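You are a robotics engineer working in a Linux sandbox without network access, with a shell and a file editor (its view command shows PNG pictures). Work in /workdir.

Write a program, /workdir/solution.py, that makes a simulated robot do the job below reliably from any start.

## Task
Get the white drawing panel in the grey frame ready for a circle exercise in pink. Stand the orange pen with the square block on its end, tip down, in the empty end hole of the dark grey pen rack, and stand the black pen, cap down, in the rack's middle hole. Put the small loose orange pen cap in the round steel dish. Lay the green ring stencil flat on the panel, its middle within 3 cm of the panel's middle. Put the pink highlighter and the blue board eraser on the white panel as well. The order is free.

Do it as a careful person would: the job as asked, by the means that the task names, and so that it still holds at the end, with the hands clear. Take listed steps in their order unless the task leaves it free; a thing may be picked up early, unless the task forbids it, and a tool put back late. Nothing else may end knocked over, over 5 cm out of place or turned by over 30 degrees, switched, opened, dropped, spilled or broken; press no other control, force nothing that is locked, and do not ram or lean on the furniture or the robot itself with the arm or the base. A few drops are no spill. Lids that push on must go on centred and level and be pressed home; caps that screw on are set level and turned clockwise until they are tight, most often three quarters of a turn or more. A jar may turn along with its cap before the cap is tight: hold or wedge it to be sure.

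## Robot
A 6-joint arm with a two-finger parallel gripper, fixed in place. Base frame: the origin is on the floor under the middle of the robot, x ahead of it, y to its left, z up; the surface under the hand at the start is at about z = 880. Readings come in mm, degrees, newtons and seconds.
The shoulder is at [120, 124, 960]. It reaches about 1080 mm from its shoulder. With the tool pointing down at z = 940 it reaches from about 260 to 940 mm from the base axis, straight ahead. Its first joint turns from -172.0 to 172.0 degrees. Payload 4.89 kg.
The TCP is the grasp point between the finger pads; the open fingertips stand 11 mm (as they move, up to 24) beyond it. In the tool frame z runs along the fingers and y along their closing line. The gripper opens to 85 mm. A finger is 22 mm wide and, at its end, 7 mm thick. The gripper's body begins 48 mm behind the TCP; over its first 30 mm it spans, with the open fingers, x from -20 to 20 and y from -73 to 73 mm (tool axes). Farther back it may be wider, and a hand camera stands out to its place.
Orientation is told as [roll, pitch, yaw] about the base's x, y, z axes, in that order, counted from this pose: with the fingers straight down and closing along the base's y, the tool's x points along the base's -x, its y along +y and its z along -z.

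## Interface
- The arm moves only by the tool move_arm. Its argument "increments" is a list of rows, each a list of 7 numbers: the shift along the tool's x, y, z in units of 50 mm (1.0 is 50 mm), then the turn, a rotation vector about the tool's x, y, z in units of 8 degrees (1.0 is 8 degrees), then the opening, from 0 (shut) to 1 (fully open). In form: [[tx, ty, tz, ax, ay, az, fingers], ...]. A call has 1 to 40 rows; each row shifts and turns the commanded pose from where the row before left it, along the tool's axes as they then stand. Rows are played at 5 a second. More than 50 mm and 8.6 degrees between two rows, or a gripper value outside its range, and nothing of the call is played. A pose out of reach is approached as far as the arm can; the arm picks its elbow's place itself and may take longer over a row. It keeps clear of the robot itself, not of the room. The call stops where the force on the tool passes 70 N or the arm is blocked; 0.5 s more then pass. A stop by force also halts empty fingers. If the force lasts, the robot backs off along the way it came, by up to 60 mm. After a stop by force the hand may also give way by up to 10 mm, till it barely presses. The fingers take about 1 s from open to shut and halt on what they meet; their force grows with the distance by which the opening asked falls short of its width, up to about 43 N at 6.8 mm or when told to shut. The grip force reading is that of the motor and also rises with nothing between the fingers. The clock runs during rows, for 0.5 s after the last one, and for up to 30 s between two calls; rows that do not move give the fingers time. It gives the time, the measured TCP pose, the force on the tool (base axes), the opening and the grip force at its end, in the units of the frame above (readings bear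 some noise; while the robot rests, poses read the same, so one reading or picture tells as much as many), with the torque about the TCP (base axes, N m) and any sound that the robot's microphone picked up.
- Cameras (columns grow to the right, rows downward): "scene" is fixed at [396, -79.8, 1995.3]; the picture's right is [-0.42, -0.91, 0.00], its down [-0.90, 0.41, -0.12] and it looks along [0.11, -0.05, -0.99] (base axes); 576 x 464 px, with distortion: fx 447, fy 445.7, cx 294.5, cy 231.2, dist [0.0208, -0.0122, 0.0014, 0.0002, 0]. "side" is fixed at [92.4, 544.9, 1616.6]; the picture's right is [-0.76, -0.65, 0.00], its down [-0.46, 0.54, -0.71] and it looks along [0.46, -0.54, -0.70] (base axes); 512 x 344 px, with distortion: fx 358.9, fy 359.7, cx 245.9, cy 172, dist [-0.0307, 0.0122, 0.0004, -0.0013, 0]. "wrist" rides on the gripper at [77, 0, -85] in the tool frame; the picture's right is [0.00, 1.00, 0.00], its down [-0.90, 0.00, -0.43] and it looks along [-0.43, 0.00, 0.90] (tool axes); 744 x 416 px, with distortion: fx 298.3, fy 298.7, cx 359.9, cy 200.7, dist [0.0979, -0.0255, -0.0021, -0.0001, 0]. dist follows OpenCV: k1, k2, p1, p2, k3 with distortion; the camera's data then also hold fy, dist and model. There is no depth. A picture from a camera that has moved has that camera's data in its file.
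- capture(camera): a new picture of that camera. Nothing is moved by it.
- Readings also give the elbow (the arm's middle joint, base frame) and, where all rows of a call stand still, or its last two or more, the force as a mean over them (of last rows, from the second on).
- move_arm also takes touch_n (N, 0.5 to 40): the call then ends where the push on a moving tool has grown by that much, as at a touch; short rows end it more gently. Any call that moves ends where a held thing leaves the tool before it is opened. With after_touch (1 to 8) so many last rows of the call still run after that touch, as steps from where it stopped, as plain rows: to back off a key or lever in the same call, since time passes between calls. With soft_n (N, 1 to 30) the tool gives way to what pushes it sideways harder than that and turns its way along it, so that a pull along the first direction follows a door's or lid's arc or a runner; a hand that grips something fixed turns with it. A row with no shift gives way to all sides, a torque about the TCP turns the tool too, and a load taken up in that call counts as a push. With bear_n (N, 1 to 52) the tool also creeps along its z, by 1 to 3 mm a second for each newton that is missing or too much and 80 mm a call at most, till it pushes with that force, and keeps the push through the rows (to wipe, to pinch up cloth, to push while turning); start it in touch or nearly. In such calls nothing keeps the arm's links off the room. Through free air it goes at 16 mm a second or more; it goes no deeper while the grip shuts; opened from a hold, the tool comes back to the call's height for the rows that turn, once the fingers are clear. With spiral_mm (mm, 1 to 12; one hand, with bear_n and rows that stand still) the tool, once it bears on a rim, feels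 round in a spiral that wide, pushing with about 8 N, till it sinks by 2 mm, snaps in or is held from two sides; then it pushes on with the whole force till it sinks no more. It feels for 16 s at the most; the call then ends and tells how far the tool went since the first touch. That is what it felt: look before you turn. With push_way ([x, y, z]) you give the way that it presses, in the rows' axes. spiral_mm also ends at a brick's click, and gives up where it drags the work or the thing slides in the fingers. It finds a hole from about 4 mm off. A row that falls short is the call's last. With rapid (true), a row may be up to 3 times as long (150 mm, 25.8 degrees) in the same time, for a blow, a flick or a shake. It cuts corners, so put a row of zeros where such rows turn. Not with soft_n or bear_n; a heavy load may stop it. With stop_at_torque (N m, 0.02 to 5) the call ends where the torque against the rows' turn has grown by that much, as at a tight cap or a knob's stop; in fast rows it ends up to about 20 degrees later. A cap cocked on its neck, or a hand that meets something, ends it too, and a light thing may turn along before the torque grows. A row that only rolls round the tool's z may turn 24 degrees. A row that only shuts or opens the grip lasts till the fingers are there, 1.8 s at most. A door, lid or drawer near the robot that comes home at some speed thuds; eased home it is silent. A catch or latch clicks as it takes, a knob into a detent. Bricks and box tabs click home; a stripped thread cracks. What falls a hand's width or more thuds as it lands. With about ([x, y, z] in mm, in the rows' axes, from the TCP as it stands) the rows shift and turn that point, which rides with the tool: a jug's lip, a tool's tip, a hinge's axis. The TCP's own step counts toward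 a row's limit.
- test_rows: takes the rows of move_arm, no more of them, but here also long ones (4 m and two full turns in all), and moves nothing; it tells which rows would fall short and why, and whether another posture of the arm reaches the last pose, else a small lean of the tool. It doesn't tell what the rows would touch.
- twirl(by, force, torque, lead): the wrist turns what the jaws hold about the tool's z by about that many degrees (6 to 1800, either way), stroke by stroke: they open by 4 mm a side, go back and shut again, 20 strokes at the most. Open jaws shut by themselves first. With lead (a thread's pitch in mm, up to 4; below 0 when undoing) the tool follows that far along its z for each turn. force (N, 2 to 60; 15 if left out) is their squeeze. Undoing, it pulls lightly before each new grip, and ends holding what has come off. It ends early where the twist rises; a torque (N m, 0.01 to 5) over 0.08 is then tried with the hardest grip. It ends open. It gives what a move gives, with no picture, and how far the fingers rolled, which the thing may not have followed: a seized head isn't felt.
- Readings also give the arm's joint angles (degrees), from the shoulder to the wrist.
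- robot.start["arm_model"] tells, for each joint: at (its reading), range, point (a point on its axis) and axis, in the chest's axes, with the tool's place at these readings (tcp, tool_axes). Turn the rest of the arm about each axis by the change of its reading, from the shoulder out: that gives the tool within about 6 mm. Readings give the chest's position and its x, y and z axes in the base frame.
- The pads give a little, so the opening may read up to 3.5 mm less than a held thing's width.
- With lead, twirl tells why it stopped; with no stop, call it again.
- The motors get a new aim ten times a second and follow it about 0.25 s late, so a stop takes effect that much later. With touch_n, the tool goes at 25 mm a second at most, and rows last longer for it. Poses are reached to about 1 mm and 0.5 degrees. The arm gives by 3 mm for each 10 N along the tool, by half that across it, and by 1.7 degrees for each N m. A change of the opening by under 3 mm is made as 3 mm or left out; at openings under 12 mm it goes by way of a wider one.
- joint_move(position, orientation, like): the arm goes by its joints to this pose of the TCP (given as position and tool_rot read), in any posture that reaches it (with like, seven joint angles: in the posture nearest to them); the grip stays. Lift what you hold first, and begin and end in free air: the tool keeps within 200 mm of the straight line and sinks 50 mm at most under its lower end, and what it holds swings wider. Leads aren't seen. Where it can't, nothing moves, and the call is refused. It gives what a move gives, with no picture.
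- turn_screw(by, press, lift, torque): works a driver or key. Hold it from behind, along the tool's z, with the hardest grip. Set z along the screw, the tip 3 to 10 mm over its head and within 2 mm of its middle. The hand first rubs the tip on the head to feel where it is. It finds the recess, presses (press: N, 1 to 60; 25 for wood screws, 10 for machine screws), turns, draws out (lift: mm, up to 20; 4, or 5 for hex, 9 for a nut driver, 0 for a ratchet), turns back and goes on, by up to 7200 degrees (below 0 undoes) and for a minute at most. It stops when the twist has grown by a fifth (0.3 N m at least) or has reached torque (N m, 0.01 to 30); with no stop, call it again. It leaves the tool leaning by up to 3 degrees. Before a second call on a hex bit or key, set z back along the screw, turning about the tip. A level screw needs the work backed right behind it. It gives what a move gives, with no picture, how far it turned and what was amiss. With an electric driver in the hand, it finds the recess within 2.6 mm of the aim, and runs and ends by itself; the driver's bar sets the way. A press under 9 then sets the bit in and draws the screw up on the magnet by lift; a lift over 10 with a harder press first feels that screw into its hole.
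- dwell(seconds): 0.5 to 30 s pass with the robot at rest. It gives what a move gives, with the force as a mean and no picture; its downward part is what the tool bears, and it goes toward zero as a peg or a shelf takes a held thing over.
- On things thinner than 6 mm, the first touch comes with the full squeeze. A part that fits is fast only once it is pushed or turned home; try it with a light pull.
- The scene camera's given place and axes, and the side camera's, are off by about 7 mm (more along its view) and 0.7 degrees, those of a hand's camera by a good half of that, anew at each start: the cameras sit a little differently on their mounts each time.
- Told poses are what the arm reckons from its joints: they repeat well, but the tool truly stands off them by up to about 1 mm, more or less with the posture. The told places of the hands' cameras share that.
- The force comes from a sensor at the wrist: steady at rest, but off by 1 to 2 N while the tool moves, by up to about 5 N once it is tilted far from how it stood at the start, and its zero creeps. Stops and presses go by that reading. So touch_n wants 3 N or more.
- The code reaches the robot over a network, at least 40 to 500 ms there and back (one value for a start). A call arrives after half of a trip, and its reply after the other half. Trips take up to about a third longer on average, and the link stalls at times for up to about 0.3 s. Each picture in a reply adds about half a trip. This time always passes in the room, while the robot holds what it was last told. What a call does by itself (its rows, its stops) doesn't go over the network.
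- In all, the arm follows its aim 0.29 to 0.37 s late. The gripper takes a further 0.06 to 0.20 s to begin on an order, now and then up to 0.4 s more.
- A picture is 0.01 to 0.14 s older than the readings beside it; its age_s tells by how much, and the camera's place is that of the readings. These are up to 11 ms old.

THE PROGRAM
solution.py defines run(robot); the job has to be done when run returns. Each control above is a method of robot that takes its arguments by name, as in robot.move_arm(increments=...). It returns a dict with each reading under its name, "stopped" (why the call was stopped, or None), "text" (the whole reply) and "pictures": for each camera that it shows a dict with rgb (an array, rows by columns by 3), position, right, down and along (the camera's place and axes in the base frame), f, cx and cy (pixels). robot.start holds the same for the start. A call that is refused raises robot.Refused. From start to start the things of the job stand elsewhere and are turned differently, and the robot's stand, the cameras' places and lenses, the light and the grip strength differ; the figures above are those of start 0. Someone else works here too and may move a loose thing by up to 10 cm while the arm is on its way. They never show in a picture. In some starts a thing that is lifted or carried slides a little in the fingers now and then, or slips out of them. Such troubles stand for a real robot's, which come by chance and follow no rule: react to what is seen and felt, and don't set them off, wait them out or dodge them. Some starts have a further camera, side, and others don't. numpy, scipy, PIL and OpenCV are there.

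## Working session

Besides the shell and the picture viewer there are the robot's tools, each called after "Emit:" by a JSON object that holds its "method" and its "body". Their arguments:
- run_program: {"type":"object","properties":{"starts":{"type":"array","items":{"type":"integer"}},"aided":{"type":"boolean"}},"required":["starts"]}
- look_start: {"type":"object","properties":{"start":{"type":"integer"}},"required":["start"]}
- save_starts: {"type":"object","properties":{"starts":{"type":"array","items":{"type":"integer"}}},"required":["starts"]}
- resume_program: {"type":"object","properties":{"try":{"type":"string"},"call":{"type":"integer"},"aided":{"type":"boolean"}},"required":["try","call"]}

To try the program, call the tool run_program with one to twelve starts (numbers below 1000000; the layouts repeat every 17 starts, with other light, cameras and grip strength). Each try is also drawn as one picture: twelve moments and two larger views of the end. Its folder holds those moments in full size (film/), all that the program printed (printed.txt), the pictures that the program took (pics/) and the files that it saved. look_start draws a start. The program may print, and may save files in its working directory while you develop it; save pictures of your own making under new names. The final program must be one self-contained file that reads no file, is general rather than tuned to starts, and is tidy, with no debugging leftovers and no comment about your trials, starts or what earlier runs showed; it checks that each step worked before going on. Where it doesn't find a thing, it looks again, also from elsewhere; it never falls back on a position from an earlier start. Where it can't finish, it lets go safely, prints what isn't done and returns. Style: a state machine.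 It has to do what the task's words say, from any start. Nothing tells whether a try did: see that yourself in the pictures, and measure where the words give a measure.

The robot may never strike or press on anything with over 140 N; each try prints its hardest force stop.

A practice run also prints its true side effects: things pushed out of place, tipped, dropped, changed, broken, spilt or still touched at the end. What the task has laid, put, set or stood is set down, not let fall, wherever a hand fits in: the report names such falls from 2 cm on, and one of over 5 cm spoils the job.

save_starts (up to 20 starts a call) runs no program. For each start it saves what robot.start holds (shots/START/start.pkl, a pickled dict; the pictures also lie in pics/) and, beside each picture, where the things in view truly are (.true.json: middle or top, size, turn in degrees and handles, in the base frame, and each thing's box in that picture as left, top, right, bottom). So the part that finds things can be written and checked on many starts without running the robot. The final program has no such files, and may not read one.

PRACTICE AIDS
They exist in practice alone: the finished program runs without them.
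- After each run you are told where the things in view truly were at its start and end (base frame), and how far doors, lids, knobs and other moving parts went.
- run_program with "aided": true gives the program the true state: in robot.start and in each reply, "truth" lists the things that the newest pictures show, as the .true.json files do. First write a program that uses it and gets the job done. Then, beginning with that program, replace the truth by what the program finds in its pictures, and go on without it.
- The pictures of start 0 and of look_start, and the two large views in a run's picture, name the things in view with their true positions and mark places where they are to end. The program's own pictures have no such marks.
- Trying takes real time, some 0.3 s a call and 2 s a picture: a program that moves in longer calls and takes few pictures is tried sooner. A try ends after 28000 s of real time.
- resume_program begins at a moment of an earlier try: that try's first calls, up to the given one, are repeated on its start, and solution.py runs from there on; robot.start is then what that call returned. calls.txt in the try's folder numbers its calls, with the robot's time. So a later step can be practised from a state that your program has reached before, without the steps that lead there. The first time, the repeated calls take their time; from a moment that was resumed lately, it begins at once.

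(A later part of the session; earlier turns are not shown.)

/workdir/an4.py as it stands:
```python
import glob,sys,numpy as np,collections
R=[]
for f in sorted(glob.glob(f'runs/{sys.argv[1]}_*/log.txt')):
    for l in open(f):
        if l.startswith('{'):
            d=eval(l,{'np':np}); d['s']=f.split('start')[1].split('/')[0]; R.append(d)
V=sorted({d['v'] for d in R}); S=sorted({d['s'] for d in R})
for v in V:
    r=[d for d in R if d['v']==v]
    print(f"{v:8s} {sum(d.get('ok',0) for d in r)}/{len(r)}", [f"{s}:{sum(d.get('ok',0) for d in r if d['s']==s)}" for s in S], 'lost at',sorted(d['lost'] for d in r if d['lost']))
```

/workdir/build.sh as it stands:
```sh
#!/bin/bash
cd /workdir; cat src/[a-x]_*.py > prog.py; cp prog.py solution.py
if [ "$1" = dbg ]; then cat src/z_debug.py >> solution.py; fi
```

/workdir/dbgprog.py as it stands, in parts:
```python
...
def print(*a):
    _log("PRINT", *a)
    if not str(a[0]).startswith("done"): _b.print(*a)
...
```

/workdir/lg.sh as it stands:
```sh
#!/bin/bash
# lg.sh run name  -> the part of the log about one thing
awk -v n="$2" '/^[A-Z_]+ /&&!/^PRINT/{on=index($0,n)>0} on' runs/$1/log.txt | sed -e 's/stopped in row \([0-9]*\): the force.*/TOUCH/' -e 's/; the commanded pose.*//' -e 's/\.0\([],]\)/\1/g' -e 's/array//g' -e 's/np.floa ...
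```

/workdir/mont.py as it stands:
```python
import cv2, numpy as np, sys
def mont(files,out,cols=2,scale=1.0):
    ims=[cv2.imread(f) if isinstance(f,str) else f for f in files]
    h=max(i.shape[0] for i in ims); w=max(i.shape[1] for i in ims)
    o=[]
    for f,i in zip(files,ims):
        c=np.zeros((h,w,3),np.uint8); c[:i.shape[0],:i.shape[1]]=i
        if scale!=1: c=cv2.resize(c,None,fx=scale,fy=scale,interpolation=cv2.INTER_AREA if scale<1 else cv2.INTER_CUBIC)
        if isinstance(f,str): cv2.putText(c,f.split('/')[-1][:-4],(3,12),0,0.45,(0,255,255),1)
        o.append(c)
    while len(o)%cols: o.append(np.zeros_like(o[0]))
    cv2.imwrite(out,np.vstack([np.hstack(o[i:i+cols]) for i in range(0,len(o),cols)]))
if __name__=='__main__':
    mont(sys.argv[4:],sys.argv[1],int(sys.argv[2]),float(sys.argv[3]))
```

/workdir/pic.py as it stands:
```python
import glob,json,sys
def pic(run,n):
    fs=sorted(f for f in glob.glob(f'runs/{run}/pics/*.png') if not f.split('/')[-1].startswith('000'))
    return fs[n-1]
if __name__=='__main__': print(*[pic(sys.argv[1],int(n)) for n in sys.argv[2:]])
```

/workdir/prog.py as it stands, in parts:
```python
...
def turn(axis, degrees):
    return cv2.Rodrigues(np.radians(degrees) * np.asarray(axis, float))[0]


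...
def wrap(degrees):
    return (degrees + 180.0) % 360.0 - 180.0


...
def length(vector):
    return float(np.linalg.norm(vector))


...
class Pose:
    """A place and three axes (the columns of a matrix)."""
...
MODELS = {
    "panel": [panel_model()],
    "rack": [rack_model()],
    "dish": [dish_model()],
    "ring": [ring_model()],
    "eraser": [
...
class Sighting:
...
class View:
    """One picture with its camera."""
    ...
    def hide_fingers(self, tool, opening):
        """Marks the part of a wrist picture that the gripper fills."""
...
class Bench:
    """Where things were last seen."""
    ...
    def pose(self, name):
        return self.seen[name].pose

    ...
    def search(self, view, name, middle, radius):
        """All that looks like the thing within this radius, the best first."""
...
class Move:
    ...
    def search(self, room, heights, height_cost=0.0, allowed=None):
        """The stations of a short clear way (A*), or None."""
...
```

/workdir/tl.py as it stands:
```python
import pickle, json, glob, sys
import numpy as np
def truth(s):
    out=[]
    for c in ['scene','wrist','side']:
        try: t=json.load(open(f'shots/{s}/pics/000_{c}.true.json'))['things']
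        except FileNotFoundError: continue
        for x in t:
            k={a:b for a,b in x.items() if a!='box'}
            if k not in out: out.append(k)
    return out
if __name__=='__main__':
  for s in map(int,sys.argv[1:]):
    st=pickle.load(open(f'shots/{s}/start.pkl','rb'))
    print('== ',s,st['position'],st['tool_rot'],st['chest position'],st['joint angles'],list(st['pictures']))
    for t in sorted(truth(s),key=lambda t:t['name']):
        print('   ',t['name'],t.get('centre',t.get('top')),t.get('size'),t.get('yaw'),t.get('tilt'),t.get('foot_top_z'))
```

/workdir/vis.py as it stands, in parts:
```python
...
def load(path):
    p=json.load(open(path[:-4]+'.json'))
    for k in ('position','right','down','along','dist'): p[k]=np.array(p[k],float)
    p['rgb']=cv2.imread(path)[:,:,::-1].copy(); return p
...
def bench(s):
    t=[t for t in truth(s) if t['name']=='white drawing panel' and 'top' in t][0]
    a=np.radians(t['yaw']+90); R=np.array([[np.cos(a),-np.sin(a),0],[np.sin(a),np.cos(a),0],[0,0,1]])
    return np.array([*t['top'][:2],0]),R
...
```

```bash
cd /workdir && cat > an4c.py <<'E'
exec(open('an4.py').read().split('V=sorted')[0])
for v in ('heavy','firm'):
  print(v)
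  for d in R:
    if d['v']==v and (v=='heavy' or not d.get('ok')): print(' ',d['s'],int(d.get('ok',0)),d['lost'],'ph',round(d['rel']%15,1),'sp',d['spot'],'o',d.get('o'),'g',d.get('g'),'Fz',d.get('Fz'),d.get('M')and d['M'][:2])
E
python an4c.py 024; ./lg.sh 019_start2 " ring" | grep -A7 "^REACH"| cut -c1-120;  ./lg.sh 019_start2 " ring" | grep -A6 "^CARRY" | cut -c1-120; grep -m3 -B1 -A1 "commanded" runs/024_start0/calls.txt | cut -c1-300; sed -n 10,24p runs/024_start0/calls.txt | cut -c1-200
```

```text
heavy
  0 1  ph 14.2 sp -5.4 o 71.9 g 18.9 Fz 19.1 [0.15, 0.07]
  0 1  ph 4.2 sp -0.8 o 71.6 g 16.2 Fz 19.2 [-0.07, 0.14]
  0 1  ph 2.9 sp 5.7 o 71.6 g 20.2 Fz 19.2 [0.19, -0.09]
  0 1  ph 0.4 sp -2.6 o 71.9 g 20.4 Fz 19.9 [0.24, -0.05]
  0 1  ph 9.4 sp 0.3 o 71.6 g 21.2 Fz 19.4 [0.2, 0.1]
  0 0 5.2 ph 14.2 sp -2.5 o 71.9 g 16.9 Fz 19.5 [0.03, 0.25]
  0 1  ph 0.0 sp -1.2 o 71.9 g 20.5 Fz 20.2 [0.23, -0.04]
  11 1  ph 4.1 sp -3.5 o 71.8 g 19.5 Fz 19.7 [-0.04, 0.11]
  11 0 1.5 ph 7.7 sp 4.6 o 71.4 g 17.2 Fz 20.0 [0.33, 0.12]
  11 1  ph 7.7 sp -5.3 o 71.4 g 20.5 Fz 20.1 [0.24, 0.06]
  11 1  ph 6.6 sp -0.6 o 71.4 g 19.5 Fz 20.0 [0.17, 0.09]
  11 0 6.0 ph 4.7 sp -0.2 o 71.8 g 21.0 Fz 20.0 [0.15, 0.26]
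  11 0 3.9 ph 14.1 sp -6.0 o 72.2 g 20.3 Fz 19.2 [0.24, 0.07]
  11 1  ph 6.2 sp -5.5 o 71.8 g 20.4 Fz 19.9 [0.13, 0.04]
  15 1  ph 5.3 sp -1.2 o 71.4 g 19.2 Fz 18.2 [0.18, 0.04]
  15 1  ph 4.9 sp 2.5 o 71.4 g 18.9 Fz 19.1 [0.24, 0.13]
  15 1  ph 10.9 sp -2.3 o 71.8 g 19.0 Fz 18.9 [0.2, 0.11]
  15 1  ph 6.6 sp 4.1 o 71.4 g 18.9 Fz 18.9 [0.3, 0.07]
  15 0 2.2 ph 2.0 sp 5.1 o 71.8 g 18.7 Fz 19.7 [0.25, 0.07]
  15 1  ph 3.6 sp 5.4 o 71.8 g 19.8 Fz 19.3 [0.18, 0.13]
  15 0 5.1 ph 10.7 sp -1.1 o 71.4 g 18.6 Fz 17.8 [0.0, -0.05]
  3 0 5.6 ph 13.4 sp 1.5 o 71.9 g 17.0 Fz 19.8 [0.34, -0.09]
  3 1  ph 5.8 sp -1.2 o 71.5 g 17.7 Fz 19.1 [0.13, -0.02]
  3 1  ph 7.8 sp 0.3 o 71.5 g 17.8 Fz 19.9 [0.22, 0.13]
  3 1  ph 14.3 sp -2.8 o 71.9 g 17.5 Fz 19.6 [0.25, 0.09]
  3 1  ph 7.7 sp 1.6 o 71.5 g 17.5 Fz 20.1 [0.19, -0.17]
  3 0 1.4 ph 0.2 sp 4.9 o 71.9 g 17.7 Fz 19.6 [0.18, 0.1]
  3 1  ph 9.7 sp -0.2 o 71.5 g 17.2 Fz 20.0 [0.05, -0.06]
  4 1  ph 12.1 sp 3.7 o 71.9 g 21.1 Fz 18.5 [0.2, 0.09]
  4 1  ph 8.4 sp -0.9 o 71.3 g 19.9 Fz 18.8 [0.25, 0.06]
  4 1  ph 6.1 sp 4.2 o 71.6 g 20.2 Fz 18.6 [0.28, -0.01]
  4 1  ph 8.3 sp 1.4 o 71.6 g 16.6 Fz 19.2 [0.31, 0.08]
  4 1  ph 9.3 sp 5.5 o 71.6 g 19.8 Fz 19.0 [0.29, 0.05]
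  4 1  ph 5.2 sp -0.7 o 71.6 g 17.7 Fz 17.9 [0.11, 0.01]
  4 1  ph 11.9 sp 5.6 o 71.9 g 20.8 Fz 19.0 [0.27, -0.14]
  8 1  ph 7.6 sp 5.2 o 71.2 g 18.9 Fz 18.7 [0.21, -0.01]
  8 1  ph 5.9 sp -4.5 o 71.5 g 19.3 Fz 19.1 [0.21, 0.08]
  8 1  ph 2.1 sp -0.2 o 72.0 g 18.5 Fz 18.6 [0.09, 0.03]
  8 1  ph 8.7 sp 3.3 o 71.5 g 19.4 Fz 18.5 [0.07, -0.15]
  8 0 1.4 ph 14.7 sp 5.1 o 72.0 g 19.1 Fz 18.1 [-0.03, 0.21]
  8 1  ph 0.6 sp -4.9 o 72.0 g 19.6 Fz 17.8 [0.15, 0.08]
  8 1  ph 13.3 sp -4.8 o 72.0 g 19.5 Fz 18.0 [0.15, 0.06]
firm
  0 0 1.4 ph 0.7 sp -0.7 o 71.9 g 20.5 Fz 7.3 [0.08, -0.06]
  0 0 2.0 ph 13.3 sp 0.8 o 71.9 g 16.6 Fz 7.3 [0.07, -0.06]
  0 0 2.0 ph 13.4 sp -0.7 o 71.9 g 20.6 Fz 7.8 [0.08, 0.04]
  0 0 1.5 ph 2.1 sp -5.8 o 71.9 g 19.9 Fz 7.5 [0.14, 0.07]
  0 0 1.3 ph 13.9 sp -2.8 o 71.9 g 20.6 Fz 7.4 [0.11, 0.14]
  11 0 1.2 ph 1.6 sp 1.7 o 72.2 g 19.3 Fz 8.8 [0.04, -0.04]
  15 0 1.5 ph 12.9 sp 2.0 o 71.8 g 18.9 Fz 6.7 [0.07, -0.01]
  15 0 6.4 ph 12.1 sp 5.4 o 71.8 g 19.6 Fz 6.6 [0.08, -0.01]
  3 0 2.3 ph 6.9 sp 0.5 o 71.5 g 17.2 Fz 7.0 [0.06, 0.06]
  4 0  ph 9.3 sp -0.4 o 68.5 g 2.6 Fz 6.2 [-0.16, 0.2]
  4 0 5.6 ph 2.7 sp -5.7 o 71.9 g 20.0 Fz 7.1 [0.07, 0.0]
  4 0 2.1 ph 9.7 sp 3.2 o 71.6 g 20.4 Fz 7.1 [0.19, -0.06]
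  4 0 2.1 ph 1.1 sp 1.2 o 71.9 g 16.8 Fz 7.1 [0.18, 0.01]
  4 0 1.5 ph 2.3 sp 1.4 o 71.9 g 18.3 Fz 7.4 [0.06, -0.06]
  8 0 1.2 ph 13.1 sp 2.2 o 72.0 g 18.8 Fz 6.5 [-0.04, 0.02]
REACH ring
mv t=361.9 n=3 [544.9, -629.4, 1003.5] [0, 0, -60] F[-0.8, 1, 0.5] o=82.5/82 g=0.1  
mv t=363.8 n=5 [545.2, -630.1, 934.2] [0, 0, -60] F[-0.8, 0.7, 0.8] o=82.5/82 g=0.1  
mv t=367.7 n=17 touch [545.3, -630.3, 893.4] [0, 0, -60] F[-0.1, 0.9, 2.2] o=82.5/82 g=0.6 TOUCH
GRASP ring
mv t=369.8 n=3 [545.4, -630.3, 896.9] [0, -0.2, -60] F[-0.9, 1.9, 7.8] o=71.7/68 g=18.3  
CARRY ring
mv t=378.3 n=38 [817.6, 81.6, 916.4] [-0.1, -0.2, -0.3] F[-1, 0.3, 0.2] o=71.7/68 g=18.7  
CARRY ring
mv t=378.3 n=38 [817.6, 81.6, 916.4] [-0.1, -0.2, -0.3] F[-1, 0.3, 0.2] o=71.7/68 g=18.7  
mv t=380.0 n=4 [851.5, 74.8, 917.4] [-0.1, 0.1, 0.2] F[-1.2, 0.5, 0] o=71.7/68 g=17.6  
SET_DOWN ring
mv t=382.3 n=10 touch [851.9, 74.7, 902.1] [0, 0.1, 0.2] F[-0.3, 0.2, 0.9] o=71.7/68 g=18.5 TOUCH
RELEASE ring
mv t=384.1 n=3 [851.9, 74.7, 902.1] [0, 0.1, 0.2] F[-0.4, 0.4, 0.4] o=84.0/84 g=0.1  
10 21.4 s move_arm
11 21.7 s capture
12 24.4 s move_arm
13 26.4 s move_arm
14 28.3 s move_arm
15 30.6 s move_arm
16 32.3 s move_arm
17 34.0 s move_arm
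18 35.7 s move_arm
19 42.4 s move_arm
20 44.9 s move_arm
21 46.6 s move_arm
22 48.9 s move_arm
23 49.2 s capture
24 51.7 s move_arm
```

```bash
cd /workdir && ./lg.sh 023_start135 "black pen" | grep -v "^mv" | head -34 | cut -c1-160; ./lg.sh 023_start3 "black pen" | grep -v "^mv" | sed -n 10,30p | cut -c1-160
```

```text
FIND black pen
PIC 18 wrist t=159.1
search black pen r=224 1.8s [(0.84, [382, -22, 886], 0)] true-est [-3.8 -0.3 -0.1]
APPROACH black pen
PIC 19 wrist t=164.4
search rack r=224 0.9s [(0.74, [491, -249, 880], 90)] true-est [-0.8 -0.5 33.5]
plan 1.9s (([418.3, -21.5, 905.5]), ([-70.7,  -0.3, -70.7]), 0, 'goal', ([ 490.8, -249.5,  959. ]), 43)
PIC 20 wrist t=172.4
search black pen r=130 2.0s [(0.86, [379, -22, 886], 0), (0.53, [353, -22, 886], -180)] true-est [-0.6 -0.2 -0.1]
plan 1.9s (([415.1, -21.7, 905.5]), ([-70.7,  -0.3, -70.7]), 0, 'goal', ([ 490.8, -249.5,  959. ]), 43)
REACH black pen
GRASP black pen
EXP slip ('black pen', 0.35) 15 43
PRINT black pen, carry: test slip
RECOVER black pen
FIND black pen
PIC 21 wrist t=206.3
search black pen r=224 2.4s [(0.57, [777, -118, 886], 179), (0.52, [663, -118, 886], 1)] true-est [-114.    -4.4   -0.1]
PIC 22 wrist t=213.7
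search black pen r=266 3.6s [] 
PIC 23 scene t=231.0
search black pen r=850 7.4s [] 
PIC 24 wrist t=244.2
search black pen r=322 4.8s [] 
PIC 25 wrist t=252.5
search black pen r=322 5.4s [] 
PIC 26 wrist t=263.5
search black pen r=322 5.1s [] 
PIC 27 wrist t=272.1
search black pen r=322 5.4s [] 
PIC 28 wrist t=280.9
search black pen r=322 5.3s [(0.6, [775, -118, 886], 178), (0.52, [662, -118, 886], 1)] true-est [-112.    -4.4   -0.1]
PIC 29 wrist t=288.8
search black pen r=266 2.9s [(0.55, [775, -118, 886], 179), (0.54, [662, -121, 886], 4)] true-est [-112.3   -4.1   -0.1]
search black pen r=130 1.5s [(0.86, [379, -20, 888], 0)] true-est [-0.9 -2.1 -2.3]
plan 1.3s (([415.3, -19.9, 907.8]), ([-70.7,  -0. , -70.7]), 0, 'goal', ([ 489.6, -248.6,  961.2]), 43)
REACH black pen
GRASP black pen
EXP slip ('black pen', 0.8) 34 43
PRINT black pen, carry: test slip
RECOVER black pen
FIND black pen
PIC 17 wrist t=157.9
search black pen r=224 2.0s [] 
PIC 18 wrist t=163.8
search black pen r=266 2.9s [] 
PIC 19 scene t=181.5
search black pen r=850 6.3s [(0.86, [601, -267, 888], -59), (0.55, [588, -245, 888], 121)] true-est [ 8.6 -1.7 -2.3]
PIC 20 wrist t=195.2
search black pen r=224 2.5s [] 
PIC 21 wrist t=199.3
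search black pen r=224 2.0s [] 
PIC 22 wrist t=205.6
search black pen r=322 5.7s [(0.57, [636, 58, 888], 89)] true-est [ -23.7 -333.9   -2.3]
PIC 23 wrist t=214.5
```

```bash
cd /workdir && python mont.py v/a.png 2 1.0 $(python pic.py 023_start135 21 22) $(python pic.py 023_start3 17 20)
```

```text
(no output)
```

View /workdir/v/a.png

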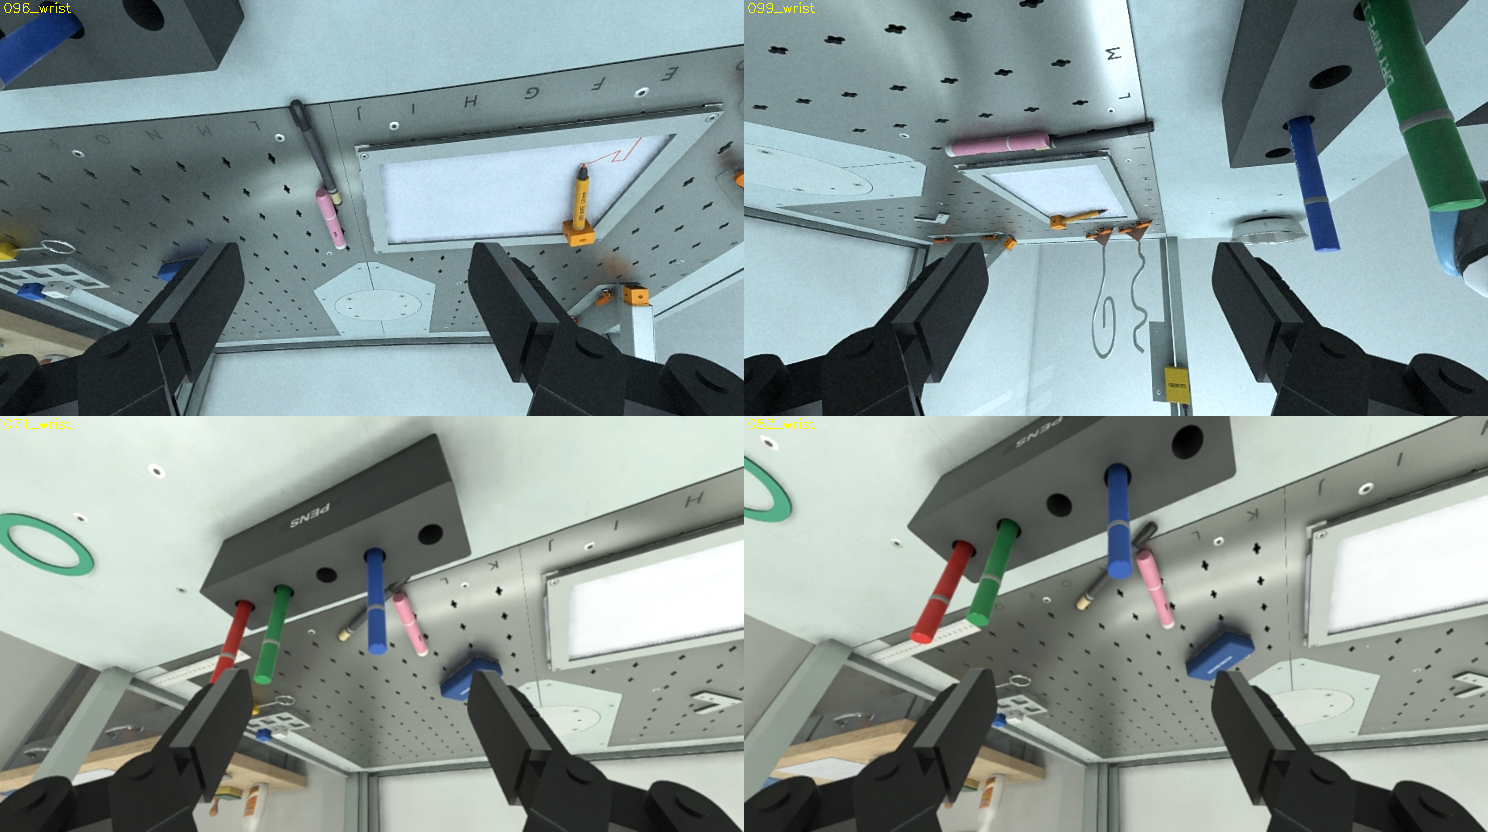

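```bash
cd /workdir && cat > replay.py <<'E'
import glob,json,re,numpy as np,cv2
def truth(start):
    d=json.load(open(glob.glob(f'shots/{start%17}/pics/*scene.true.json')[0])); return d if isinstance(d,list) else d['things']
def views(P,run):
    """yields n, view, bench(height, panel), lines after the picture"""
    fs=sorted(f for f in glob.glob(f'runs/{run}/pics/*.png') if not f.split('/')[-1].startswith('000'))
    L=open(f'runs/{run}/log.txt').read().split('\n')
    mount=P.Pose(np.zeros(3),np.eye(3)); height=880.0; tool=None; o=85
    for i,l in enumerate(L):
        m=re.search(r'mv .*?(\[[-\d., ]+\]) (\[[-\d., ]+\]).*o=([\d.]+)',l)
        if m: tool=P.Pose(np.array(eval(m[1])),P.Rotation.from_euler('xyz',eval(m[2]),degrees=True).as_matrix()@P.TOOL_DOWN); o=float(m[3])
        if 'calib (' in l:
            a,r,height=eval(l.split('calib ')[1].rsplit(' ',1)[0],{'array':np.array,'np':np}); mount=mount@P.Pose(a,P.turn(r/10,1.0))
        m=re.search(r'PIC (\d+) (\w+)',l)
        if m:
            n=int(m[1]); after=[]
            for k in L[i+1:]:
                if not k.startswith('     search'): break
                after.append(k)
            def make(f=fs[n-1],cam=m[2],mount=mount,tool=tool,o=o):
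                d=json.load(open(f[:-4]+'.json')); d['rgb']=cv2.imread(f)[...,::-1]
                v=P.View(d)
                if cam=='wrist': v.camera=v.told@mount; v.hide_fingers(tool,o)
                return v
            yield n,m[2],make,float(height),after
E
cat > t_rack.py <<'E'
import sys,glob,numpy as np,prog as P,replay as R,re
old=P.View._look_map
def variant(k):
    def f(self,look):
        if look=='dark' and k: return k(self)
        return old(self,look)
    return f
V={'old':None,'lin.4':lambda s:np.clip(-s.light/0.4,0,3),'lin.3':lambda s:np.clip(-s.light/0.3,0.3,4)}
runs=sys.argv[1:]
for run in runs:
    st=int(run.split('start')[1]); T={t['name']:t for t in R.truth(st) if 'centre' in t}
    fr=T['drawing frame']; c=np.array(fr['centre'],float); yaw=fr['yaw']+90
    rack=c+P.turn(P.Z,yaw)@(-260,-325,0); seen=set()
    for n,cam,make,h,after in R.views(P,run):
        a=[x for x in after if 'search rack' in x]
        if not a: continue
        r=float(re.search(r'r=(\d+)',a[0])[1])
        if r in seen: continue
        seen.add(r); out=[]
        for name,k in V.items():
            P.View._look_map=variant(k); v=make(); b=P.Bench(); b.height=h
            f=b.search(v,'rack',rack*(1,1,0)+880*P.Z+(20,10,0),r if r<800 else 850)
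            good=[s for s in f if P.length((s.pose.at-rack)[:2])<25]; bad=[s.fit for s in f if P.length((s.pose.at-rack)[:2])>=25]
            out.append((f'{good[0].fit:.2f} ({(good[0].pose.at-rack)[0]:4.1f},{(good[0].pose.at-rack)[1]:4.1f},{P.wrap(2*(good[0].pose.yaw-yaw-90))/2:4.1f})' if good else '--')+(f' bad{max(bad):.2f}' if bad else ''))
        print(run[4:],r,' | '.join(out),flush=True)
E
export OMP_NUM_THREADS=1 OPENBLAS_NUM_THREADS=1; ./build.sh
(python t_rack.py 023_start11 023_start7 023_start3 023_start12 023_start135 019_start13 > o1.txt 2>&1 &  python t_rack.py 017_start14 017_start6 019_start0 019_start2 019_start9 019_start15 017_start8 > o2.txt 2>&1; wait); cat o1.txt o2.txt
```

```text
Traceback (most recent call last):
  File "/workdir/t_rack.py", line 12, in <module>
    fr=T['drawing frame']; c=np.array(fr['centre'],float); yaw=fr['yaw']+90
       ~^^^^^^^^^^^^^^^^^
KeyError: 'drawing frame'
Traceback (most recent call last):
  File "/workdir/t_rack.py", line 12, in <module>
    fr=T['drawing frame']; c=np.array(fr['centre'],float); yaw=fr['yaw']+90
       ~^^^^^^^^^^^^^^^^^
KeyError: 'drawing frame'
```

```bash
cd /workdir && cat >> replay.py <<'E'
def frame(P,start):
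    t=[t for t in truth(start) if t['name']=='white drawing panel' and 'top' in t][0]; yaw=t['yaw']+90
    return np.array([*t['top'][:2],880.])+P.turn(P.Z,yaw)@(2,1,0),yaw
E
sed -i "s/^    fr=T\['drawing frame'\].*/    c,yaw=R.frame(P,st)/" t_rack.py
export OMP_NUM_THREADS=1 OPENBLAS_NUM_THREADS=1
(python t_rack.py 023_start11 023_start7 023_start3 023_start12 023_start135 019_start13 > o1.txt 2>&1 &  python t_rack.py 017_start14 017_start6 019_start0 019_start2 019_start9 019_start15 017_start8 > o2.txt 2>&1; wait); cat o1.txt o2.txt
```

```text
start11 850.0 0.80 ( 2.1,-5.1, 0.1) bad0.60 | -- bad0.96 | -- bad0.99
start11 224.0 0.59 (-3.3,-3.1, 3.4) | 0.95 (-2.0,-2.9, 2.0) | 0.91 (-3.8, 2.2, 0.9)
start11 266.0 -- | 1.01 (-2.4, 0.6,-1.7) | 1.06 (-3.0, 0.0,-1.9)
start11 322.0 -- | -- bad0.57 | --
start7 850.0 0.91 ( 9.6,-1.1, 0.2) bad0.57 | -- bad0.86 | -- bad0.91
start7 224.0 0.52 ( 0.4, 0.9, 0.9) | 0.82 ( 1.1,-0.8, 0.3) | 0.74 (-2.8, 2.5, 4.3)
start7 266.0 0.82 ( 0.7,-0.2, 0.5) | -- bad0.69 | -- bad0.71
start3 850.0 0.78 (-7.3, 2.0,-0.1) bad0.54 | -- bad0.79 | -- bad0.74
start3 224.0 0.72 (-0.5, 1.0, 0.3) | 1.07 ( 0.0, 1.1,-0.1) | 1.11 (-0.2, 1.2,-0.2)
start12 850.0 0.83 ( 2.2,-12.8,-0.4) | -- bad0.65 | -- bad0.66
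start12 224.0 0.73 (-0.1,-1.3, 1.3) | 1.06 ( 0.4,-1.6, 0.7) | 1.10 ( 0.1,-1.7, 0.6)
start135 850.0 -- | 1.05 (-1.7,15.3,-0.2) | 1.11 (-1.6,15.3,-0.1)
start135 224.0 0.72 ( 0.7, 0.7, 0.5) | 1.07 ( 1.6, 0.2, 0.4) | 1.11 ( 1.5, 0.3, 0.3)
start13 850.0 0.88 ( 6.5,-1.0,-0.3) | 1.04 ( 6.6,-1.3,-0.3) | 1.13 ( 6.6,-1.3,-0.3) bad0.52
start13 224.0 0.64 (-1.8,-0.0, 1.3) | 1.03 (-1.4,-1.4, 1.1) | 1.08 (-1.3,-1.0, 1.3)
start14 850.0 0.91 ( 8.5,-12.3,-0.5) | 1.05 ( 8.6,-12.5,-0.5) bad0.56 | 1.15 ( 8.6,-12.4,-0.5) bad0.57
start14 224.0 0.65 ( 0.5,-0.4, 1.0) | 1.05 ( 1.4,-2.6,-0.6) | 1.10 ( 1.5,-2.6,-0.7)
start6 850.0 -- bad0.63 | -- bad0.94 | -- bad0.96
start6 224.0 0.64 (-1.6,-0.4, 1.2) | 0.93 (-0.6,-2.0, 1.2) | 0.96 (-0.4,-2.1, 1.5)
start0 850.0 0.87 (-3.5,-4.2, 0.5) | 1.03 (-3.2,-4.4, 0.3) bad0.60 | 1.12 (-3.2,-4.3, 0.3) bad0.63
start0 224.0 0.71 ( 0.1, 0.4, 0.9) | 1.03 ( 0.5, 0.7, 0.4) | 1.09 ( 0.2, 0.9, 0.0)
start2 850.0 0.85 (-21.5,-5.3, 0.4) bad0.64 | -- bad0.96 | -- bad0.98
start2 224.0 0.78 (-0.3, 1.0, 1.1) | 1.11 ( 0.2, 0.5, 0.5) | 1.16 ( 0.3, 0.5, 0.3) bad0.62
start9 850.0 0.88 (-12.4,-16.3, 0.1) bad0.62 | -- bad0.95 | -- bad1.03
start9 224.0 0.73 (-1.2,-0.3, 0.9) | 1.10 (-0.4,-1.1, 0.9) | 1.14 (-1.1,-1.8,-0.3)
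start15 850.0 0.82 ( 2.3,15.5, 0.3) bad0.59 | -- bad0.95 | -- bad0.98
start15 224.0 0.70 ( 0.2,-0.5, 0.4) | 0.94 ( 1.0,-0.8, 0.2) | 0.97 ( 0.7,-0.5, 0.0)
start8 850.0 0.82 ( 6.9,-6.6, 0.3) bad0.54 | -- bad0.94 | -- bad0.97
start8 224.0 0.70 (-0.9,-1.9, 1.6) | 1.08 (-0.2,-2.6, 1.0) | 1.13 (-0.2,-2.5, 0.9)
```

```bash
cd /workdir && python - <<'E'
s=open('t_rack.py').read()
s=s.replace("b.height=h\n","b.height=h; b.seen['panel']=P.Sighting(P.MODELS['panel'][0],P.Pose(c,P.turn(P.Z,yaw)))\n")
s=s.replace("<25","<32").replace(">=25",">=32")
s=s.replace("V={'old':None,'lin.4':lambda s:np.clip(-s.light/0.4,0,3),'lin.3':lambda s:np.clip(-s.light/0.3,0.3,4)}","V={'old':None,'a':lambda s:np.clip(-s.light/0.4,0,3),'b':lambda s:np.clip(-s.light/0.4,0.3,2.4),'c':lambda s:np.clip(-s.light/0.5,0.2,2.2)}")
open('t_rack.py','w').write(s)
E
export OMP_NUM_THREADS=1 OPENBLAS_NUM_THREADS=1
(python t_rack.py 023_start11 023_start7 023_start3 023_start12 023_start135 019_start13 > o1.txt 2>&1 &  python t_rack.py 017_start14 017_start6 019_start0 019_start2 019_start9 019_start15 017_start8 > o2.txt 2>&1; wait); cat o1.txt o2.txt | sed 's/start//; s/, */,/g; s/( /(/g'; python mont.py v/a.png 2 1.0 $(grep -B1 "search rack r=224" runs/023_start7/log.txt | grep PIC | head -1 | awk '{print $2}' | xargs python pic.py 023_start7) $(grep -B1 "search rack r=266" runs/023_start7/log.txt | grep PIC | head -1 | awk '{print $2}' | xargs python pic.py 023_start7)
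```

```text
11 850.0 0.80 (2.1,-5.1,0.1) | 0.97 (1.9,-4.8,0.1) bad0.57 | 0.95 (2.0,-5.0,0.1) bad0.56 | 0.83 (1.9,-5.0,0.1)
11 224.0 0.59 (-3.3,-3.1,3.4) | 0.95 (-2.0,-2.9,2.0) | 0.88 (-2.1,-2.8,2.1) | 0.84 (-1.9,-3.2,2.2)
11 266.0 -- | 1.01 (-2.4,0.6,-1.7) | -- | 0.91 (-2.3,0.7,-1.7)
11 322.0 -- | -- bad0.57 | -- | --
7 850.0 0.91 (9.6,-1.1,0.2) bad0.53 | 1.07 (9.5,-0.6,0.1) bad0.64 | 1.05 (9.5,-0.8,0.2) bad0.62 | 0.95 (9.4,-0.8,0.2) bad0.57
7 224.0 0.52 (0.4,0.9,0.9) | 0.82 (1.1,-0.8,0.3) | 0.81 (1.0,-0.3,0.4) | 0.76 (1.0,-0.6,0.4)
7 266.0 0.82 (0.7,-0.2,0.5) | 1.10 (1.0,1.0,0.1) bad0.69 | 1.06 (0.7,0.7,0.4) bad0.64 | 1.02 (0.9,0.9,0.4) bad0.63
3 850.0 0.78 (-7.3,2.0,-0.1) | 1.08 (-8.0,1.9,0.1) | 1.00 (-7.7,1.9,0.0) | 0.91 (-7.9,1.9,0.0)
3 224.0 0.72 (-0.5,1.0,0.3) | 1.07 (0.0,1.1,-0.1) | 1.01 (-0.0,1.0,0.1) | 0.97 (0.2,0.9,0.1)
12 850.0 0.83 (2.2,-12.8,-0.4) | 1.12 (1.2,-12.8,-0.4) | 1.06 (1.6,-12.8,-0.3) | 0.99 (1.4,-12.8,-0.4)
12 224.0 0.73 (-0.1,-1.3,1.3) | 1.06 (0.4,-1.6,0.7) | 1.00 (0.3,-1.5,0.8) | 0.96 (0.6,-1.8,1.1)
135 850.0 0.81 (-2.6,14.3,-0.2) | 1.05 (-1.7,15.3,-0.2) bad0.52 | 1.02 (-2.2,14.8,-0.2) | 0.97 (-2.1,15.0,-0.3)
135 224.0 0.72 (0.7,0.7,0.5) | 1.07 (1.6,0.2,0.4) | 1.02 (1.4,0.4,0.5) | 0.99 (1.5,0.2,0.4)
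13 850.0 0.88 (6.5,-1.0,-0.3) | 1.04 (6.6,-1.4,-0.3) bad0.62 | 1.00 (6.7,-1.2,-0.3) bad0.61 | 0.90 (6.7,-1.2,-0.3) bad0.56
13 224.0 0.64 (-1.8,-0.0,1.3) | 1.03 (-1.4,-1.4,1.1) | 0.97 (-1.2,-0.9,1.2) | 0.93 (-1.2,-1.2,1.2)
14 850.0 0.91 (8.5,-12.3,-0.5) | 1.05 (8.6,-12.5,-0.5) bad0.62 | 1.03 (8.6,-12.4,-0.5) bad0.61 | 0.93 (8.6,-12.4,-0.5) bad0.55
14 224.0 0.65 (0.5,-0.4,1.0) | 1.05 (1.4,-2.6,-0.6) | 0.98 (1.4,-1.8,-0.0) | 0.95 (1.4,-2.0,-0.1)
6 850.0 0.81 (2.4,-8.0,-0.3) | 1.11 (1.6,-7.6,-0.2) bad0.63 | 1.04 (1.8,-7.8,-0.3) bad0.59 | 0.96 (1.8,-7.7,-0.3) bad0.57
6 224.0 0.64 (-1.6,-0.4,1.2) | 0.93 (-0.6,-2.0,1.2) | 0.90 (-1.1,-1.2,0.9) | 0.86 (-1.0,-1.8,1.1)
0 850.0 0.87 (-3.5,-4.2,0.5) | 1.03 (-3.2,-4.4,0.3) | 1.00 (-3.3,-4.3,0.4) | 0.90 (-3.3,-4.3,0.4)
0 224.0 0.71 (0.1,0.4,0.9) | 1.03 (0.5,0.7,0.4) | 0.99 (0.5,0.6,0.5) bad0.57 | 0.95 (0.6,0.6,0.5) bad0.54
2 850.0 0.85 (-21.5,-5.3,0.4) | 1.03 (-22.2,-5.2,0.4) bad0.60 | 1.01 (-22.1,-5.3,0.4) | 0.90 (-22.1,-5.3,0.4) bad0.52
2 224.0 0.78 (-0.3,1.0,1.1) | 1.11 (0.2,0.5,0.5) | 1.07 (0.2,0.7,0.7) | 1.04 (0.4,0.6,0.7)
9 850.0 0.88 (-12.4,-16.3,0.1) bad0.50 | 1.09 (-12.6,-15.4,0.0) bad0.65 | 1.07 (-12.6,-15.7,0.0) bad0.63 | 0.97 (-12.6,-15.6,0.1) bad0.58
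9 224.0 0.73 (-1.2,-0.3,0.9) | 1.10 (-0.4,-1.1,0.9) | 1.04 (-1.5,-1.2,0.3) | 1.02 (-0.5,-1.1,0.8)
15 850.0 0.82 (2.3,15.5,0.3) | 0.99 (1.8,15.4,0.4) | 0.95 (2.0,15.5,0.4) | 0.85 (2.0,15.5,0.3)
15 224.0 0.70 (0.2,-0.5,0.4) | 0.94 (1.0,-0.8,0.2) | 0.93 (0.9,-0.8,0.3) | 0.88 (1.5,-1.2,0.7)
8 850.0 0.82 (6.9,-6.6,0.3) | 1.05 (5.7,-6.4,0.2) bad0.61 | 1.00 (6.1,-6.6,0.2) | 0.90 (6.0,-6.5,0.2)
8 224.0 0.70 (-0.9,-1.9,1.6) | 1.08 (-0.2,-2.6,1.0) | 1.03 (-0.4,-2.5,1.1) | 1.00 (-0.2,-2.6,1.1)
```

View /workdir/v/a.png

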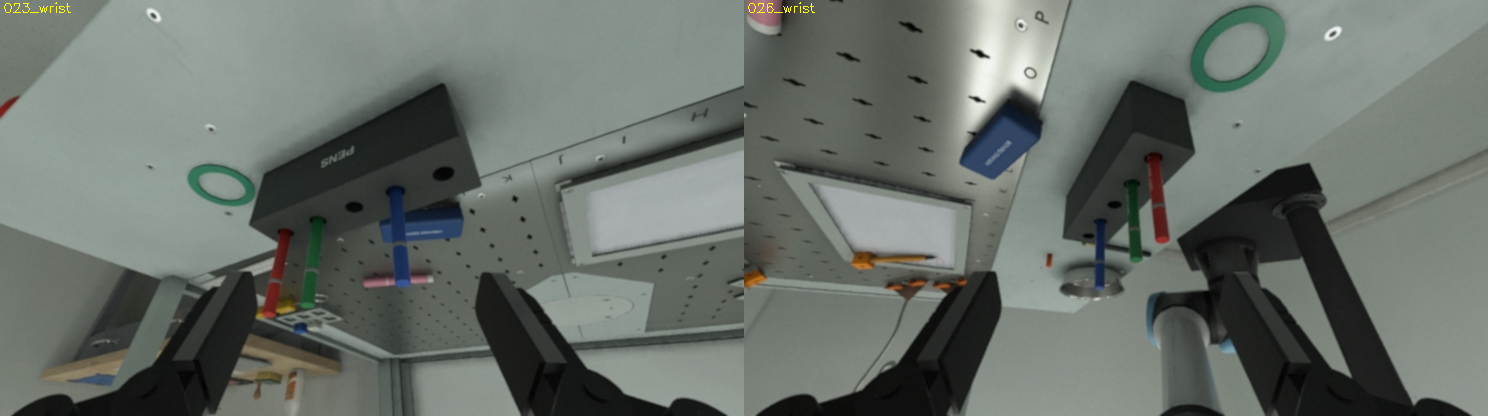

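```bash
cd /workdir && cat > fits.py <<'E'
import glob,re,sys,collections,numpy as np
D=collections.defaultdict(list)
for f in sorted(sum((glob.glob(f'runs/{p}_*/log.txt') for p in sys.argv[1:]),[])):
    L=open(f).read().split('\n'); state=''; run=f.split('/')[1].replace('_start','/')
    for i,l in enumerate(L):
        if l.startswith('EXP'): break
        if re.match('[A-Z_]+ ',l) and not l.startswith('PRINT'): state=l.split()[0]
        m=re.search(r'search (.*) r=(\d+) \S+ \[(?:\(([\d.]+))?',l)
        if m and 'PIC' in L[i-1] and m[2] in('224','130'):
            D[m[1],state,m[2]].append((float(m[3] or 0),run))
        m=re.search(r'held:.*fit \[ *([\d.]+)',l)
        if m: D['held',L[i] and [x for x in L[:i] if x.startswith('INSERT')][-1][7:],''].append((round(float(m[1])/100,2),run))
        m=re.search(r'hole .*float64\(([\d.]+)',l)
        if m: D['hole','',''].append((float(m[1]),run))
for k,v in sorted(D.items()):
    v.sort(); u=[];s=set()
    for a,r in v:
        if r not in s: s.add(r); u.append(f'{a}@{r}')
    print(*k,len(v),'median',v[len(v)//2][0],u[:5])
E
python fits.py 016 017 018 019 023
```

```text
black pen APPROACH 130 23 median 0.88 ['0.83@019/12', '0.83@019/13', '0.83@023/12', '0.85@017/6', '0.85@019/15']
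black pen FIND 224 23 median 0.8 ['0.74@019/13', '0.75@017/5', '0.75@017/8', '0.75@018/14', '0.76@019/2']
cap APPROACH 130 22 median 0.96 ['0.93@019/12', '0.94@017/9', '0.95@017/6', '0.95@023/12', '0.96@017/14']
cap FIND 224 65 median 0.96 ['0.0@017/4', '0.0@019/4', '0.92@017/9', '0.92@019/9', '0.93@017/6']
dish APPROACH 224 22 median 0.96 ['0.77@018/10', '0.79@023/11', '0.81@018/11', '0.86@017/8', '0.87@017/6']
dish CARRY 130 20 median 0.89 ['0.82@017/6', '0.86@023/11', '0.87@017/14', '0.87@018/14', '0.87@019/13']
eraser APPROACH 130 23 median 0.95 ['0.9@017/4', '0.9@019/4', '0.92@018/11', '0.93@023/11', '0.94@017/6']
eraser FIND 224 64 median 0.97 ['0.9@018/11', '0.91@023/11', '0.93@019/12', '0.94@017/5', '0.94@019/0']
held black pen  33 median 0.77 ['0.31@017/4', '0.39@017/5', '0.4@017/14', '0.41@017/6', '0.41@017/9']
held orange pen  28 median 0.62 ['0.45@017/9', '0.6@017/6', '0.61@017/8', '0.62@017/5', '0.67@017/14']
highlighter APPROACH 130 19 median 0.95 ['0.89@018/11', '0.89@019/0', '0.9@019/12', '0.9@019/13', '0.92@023/12']
highlighter FIND 224 58 median 0.85 ['0.5@018/14', '0.56@017/14', '0.7@017/5', '0.71@019/0', '0.72@019/15']
hole   61 median 1.24 ['1.14@018/11', '1.2@017/4', '1.21@017/6', '1.22@019/12', '1.22@023/12']
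orange pen APPROACH 130 38 median 0.87 ['0.81@018/11', '0.81@019/12', '0.82@019/15', '0.83@017/6', '0.83@019/13']
orange pen FIND 224 39 median 0.76 ['0.68@018/11', '0.68@019/12', '0.68@019/13', '0.68@023/11', '0.7@017/6']
panel CALIBRATE 224 22 median 1.03 ['0.98@023/11', '0.99@018/11', '1.0@019/9', '1.01@017/9', '1.01@019/12']
rack APPROACH 224 68 median 0.7 ['0.59@023/11', '0.61@018/11', '0.63@017/6', '0.65@019/13', '0.66@017/14']
rack CALIBRATE 224 23 median 0.71 ['0.52@023/7', '0.59@023/11', '0.61@018/11', '0.63@017/6', '0.64@019/13']
ring APPROACH 130 46 median 1.0 ['0.93@023/11', '0.94@018/11', '0.98@019/12', '0.99@023/12', '1.0@017/14']
ring FIND 224 95 median 0.98 ['0.0@023/11', '0.89@018/11', '0.96@017/4', '0.96@018/14', '0.96@019/13']
```

```bash
cd /workdir && cat t_ringplan.py | head -40; cat t_plan.py | head -50; cat ed.py
```

```text
from t_plan import *
s=int(sys.argv[1]); b=setup(s); st=pickle.load(open(f'shots/{s}/start.pkl','rb'))
class R: start=st
tool=Arm(R).tool; P=Planner(b,tool.inverse()@View(st['pictures']['wrist']).told); pl=b.pose('panel')
for k in TASKS:
    if k=='ring': break
    b.seen[k].pose=min(P.goals(k,b.seen[k].model),key=lambda g:g[1])[0]
m=MODELS['ring'][0]; tool=Pose(SHOULDER+(480,0,230),leaning(0))
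def d(r):
    if not r: return 'NONE'
    g,dl=r; return f"{'drag' if g.handling is DRAGGING else 'pinch'} floor {g.floor-880:.0f} bite {g.bite:.1f} yaw {wrap(bearing(g.tool.axes[:,1])-90-pl.yaw):.0f} -> {pl.inverse()(dl.goal.at)}"
for x,y in [(x,0) for x in (-145,-135,-128,-122,-118,-115,-112,-109,-104,-95,-86,-82,-78,-74,-70,-62,-55,-40)]+[(-112,-160),(-120,-150),(-100,-165),(-100,-150),(-125,-175),(0,-175),(-50,-165),(-80,-130),(-60,-45),(-30,-45)]:
    b.seen['ring'].pose=b.resting(m,*pl((x,y,0))[:2],0); t0=time.time()
    print((x,y),f"z {b.pose('ring').at[2]-880:.1f}",d(P.transfer('ring',tool)),'|',d(P.transfer('ring',tool,True)),f'{time.time()-t0:.1f}')
import pickle,sys,time,numpy as np
from prog import *
from vis import things,load,bench as bf
from tl import truth
np.set_printoptions(precision=0,suppress=True,linewidth=200)
def setup(s):
    b=Bench(); c,R=bf(s); yaw=bearing(R[:,0]); T={}
    for k in [s%17]+[k for k in range(100,140) if k%17==s%17]: T={**things(k),**T}
    b.note('panel',Sighting(MODELS['panel'][0],Pose(c+880*Z,R)))
    def put(n,p,y): m=MODELS[n][0]; b.note(n,Sighting(m,b.resting(m,p[0],p[1],y)))
    put('rack',c+R@[-258,-324,0],yaw+90); put('cap',c+R@[-258,-5,0],0); put('black pen',c+R@[-370,-96,0],yaw); put('orange pen',c+R@[11,93,0],yaw+17)
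    for n in ('dish','ring','eraser','highlighter'): put(n,*T[n])
    return b
if __name__=='__main__':
  for s in map(int,sys.argv[1:]):
    b=setup(s); st=pickle.load(open(f'shots/{s}/start.pkl','rb'))
    class R: start=st
    tool=Arm(R).tool; P=Planner(b,tool.inverse()@View(st['pictures']['wrist']).told)
    print('==',s); tool=Pose(SHOULDER+(480,0,230),leaning(0))
    for n in ['cap','black pen','orange pen','orange pen','eraser','highlighter','ring']:
        t0=time.time()
        vp=next(P.viewpoints(b.pose(n).at,320,0,0),None); w=vp and P.travel(tool,vp)
        if not w: print('  no view',n,vp); continue
        r=P.transfer(n,vp)
        if not r: print('  ',n,'NO PLAN',round(time.time()-t0,1)); continue
        g,d=r
        w2=P.travel(vp,g.hover)
        at,ax=d.way; lows=np.array([Pose(a,x)(g.held(hull(b.seen[n].model)))[:,2].min() for a,x in zip(at,ax)])-880
        e=Rotation.from_matrix(g.tool.axes@TOOL_DOWN).as_euler('yxz',degrees=True); end=d.goal@g.held.inverse()
        print(f'   {n:12s} rows {len(w[0])}/{w2 and len(w2[0])}/{len(at)} lean {e} gap {g.gap} off {g.held.at[0]:.0f} h {np.median(lows):.0f}/{lows.max():.0f} goal {b.pose("panel").inverse()(d.goal.at)} yaw {wrap(bearing(end.axes[:,1])-90-b.pose("panel").yaw):.0f} t={time.time()-t0:.1f}')
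        b.seen[n].pose=d.goal; tool=end@Pose(-WITHDRAWAL*Z,np.eye(3))
def sub(f,a,b,n=1):
    p='/workdir/src/'+f; s=open(p).read()
    assert a in s,(f,a)
    assert n==0 or s.count(a)==n,(f,a,s.count(a))
    open(p,'w').write(s.replace(a,b))
def between(f,a,b,new):
    p='/workdir/src/'+f; s=open(p).read()
    i=s.index(a); j=s.index(b,i+1) if b else len(s)
    open(p,'w').write(s[:i]+new+s[j:])
```

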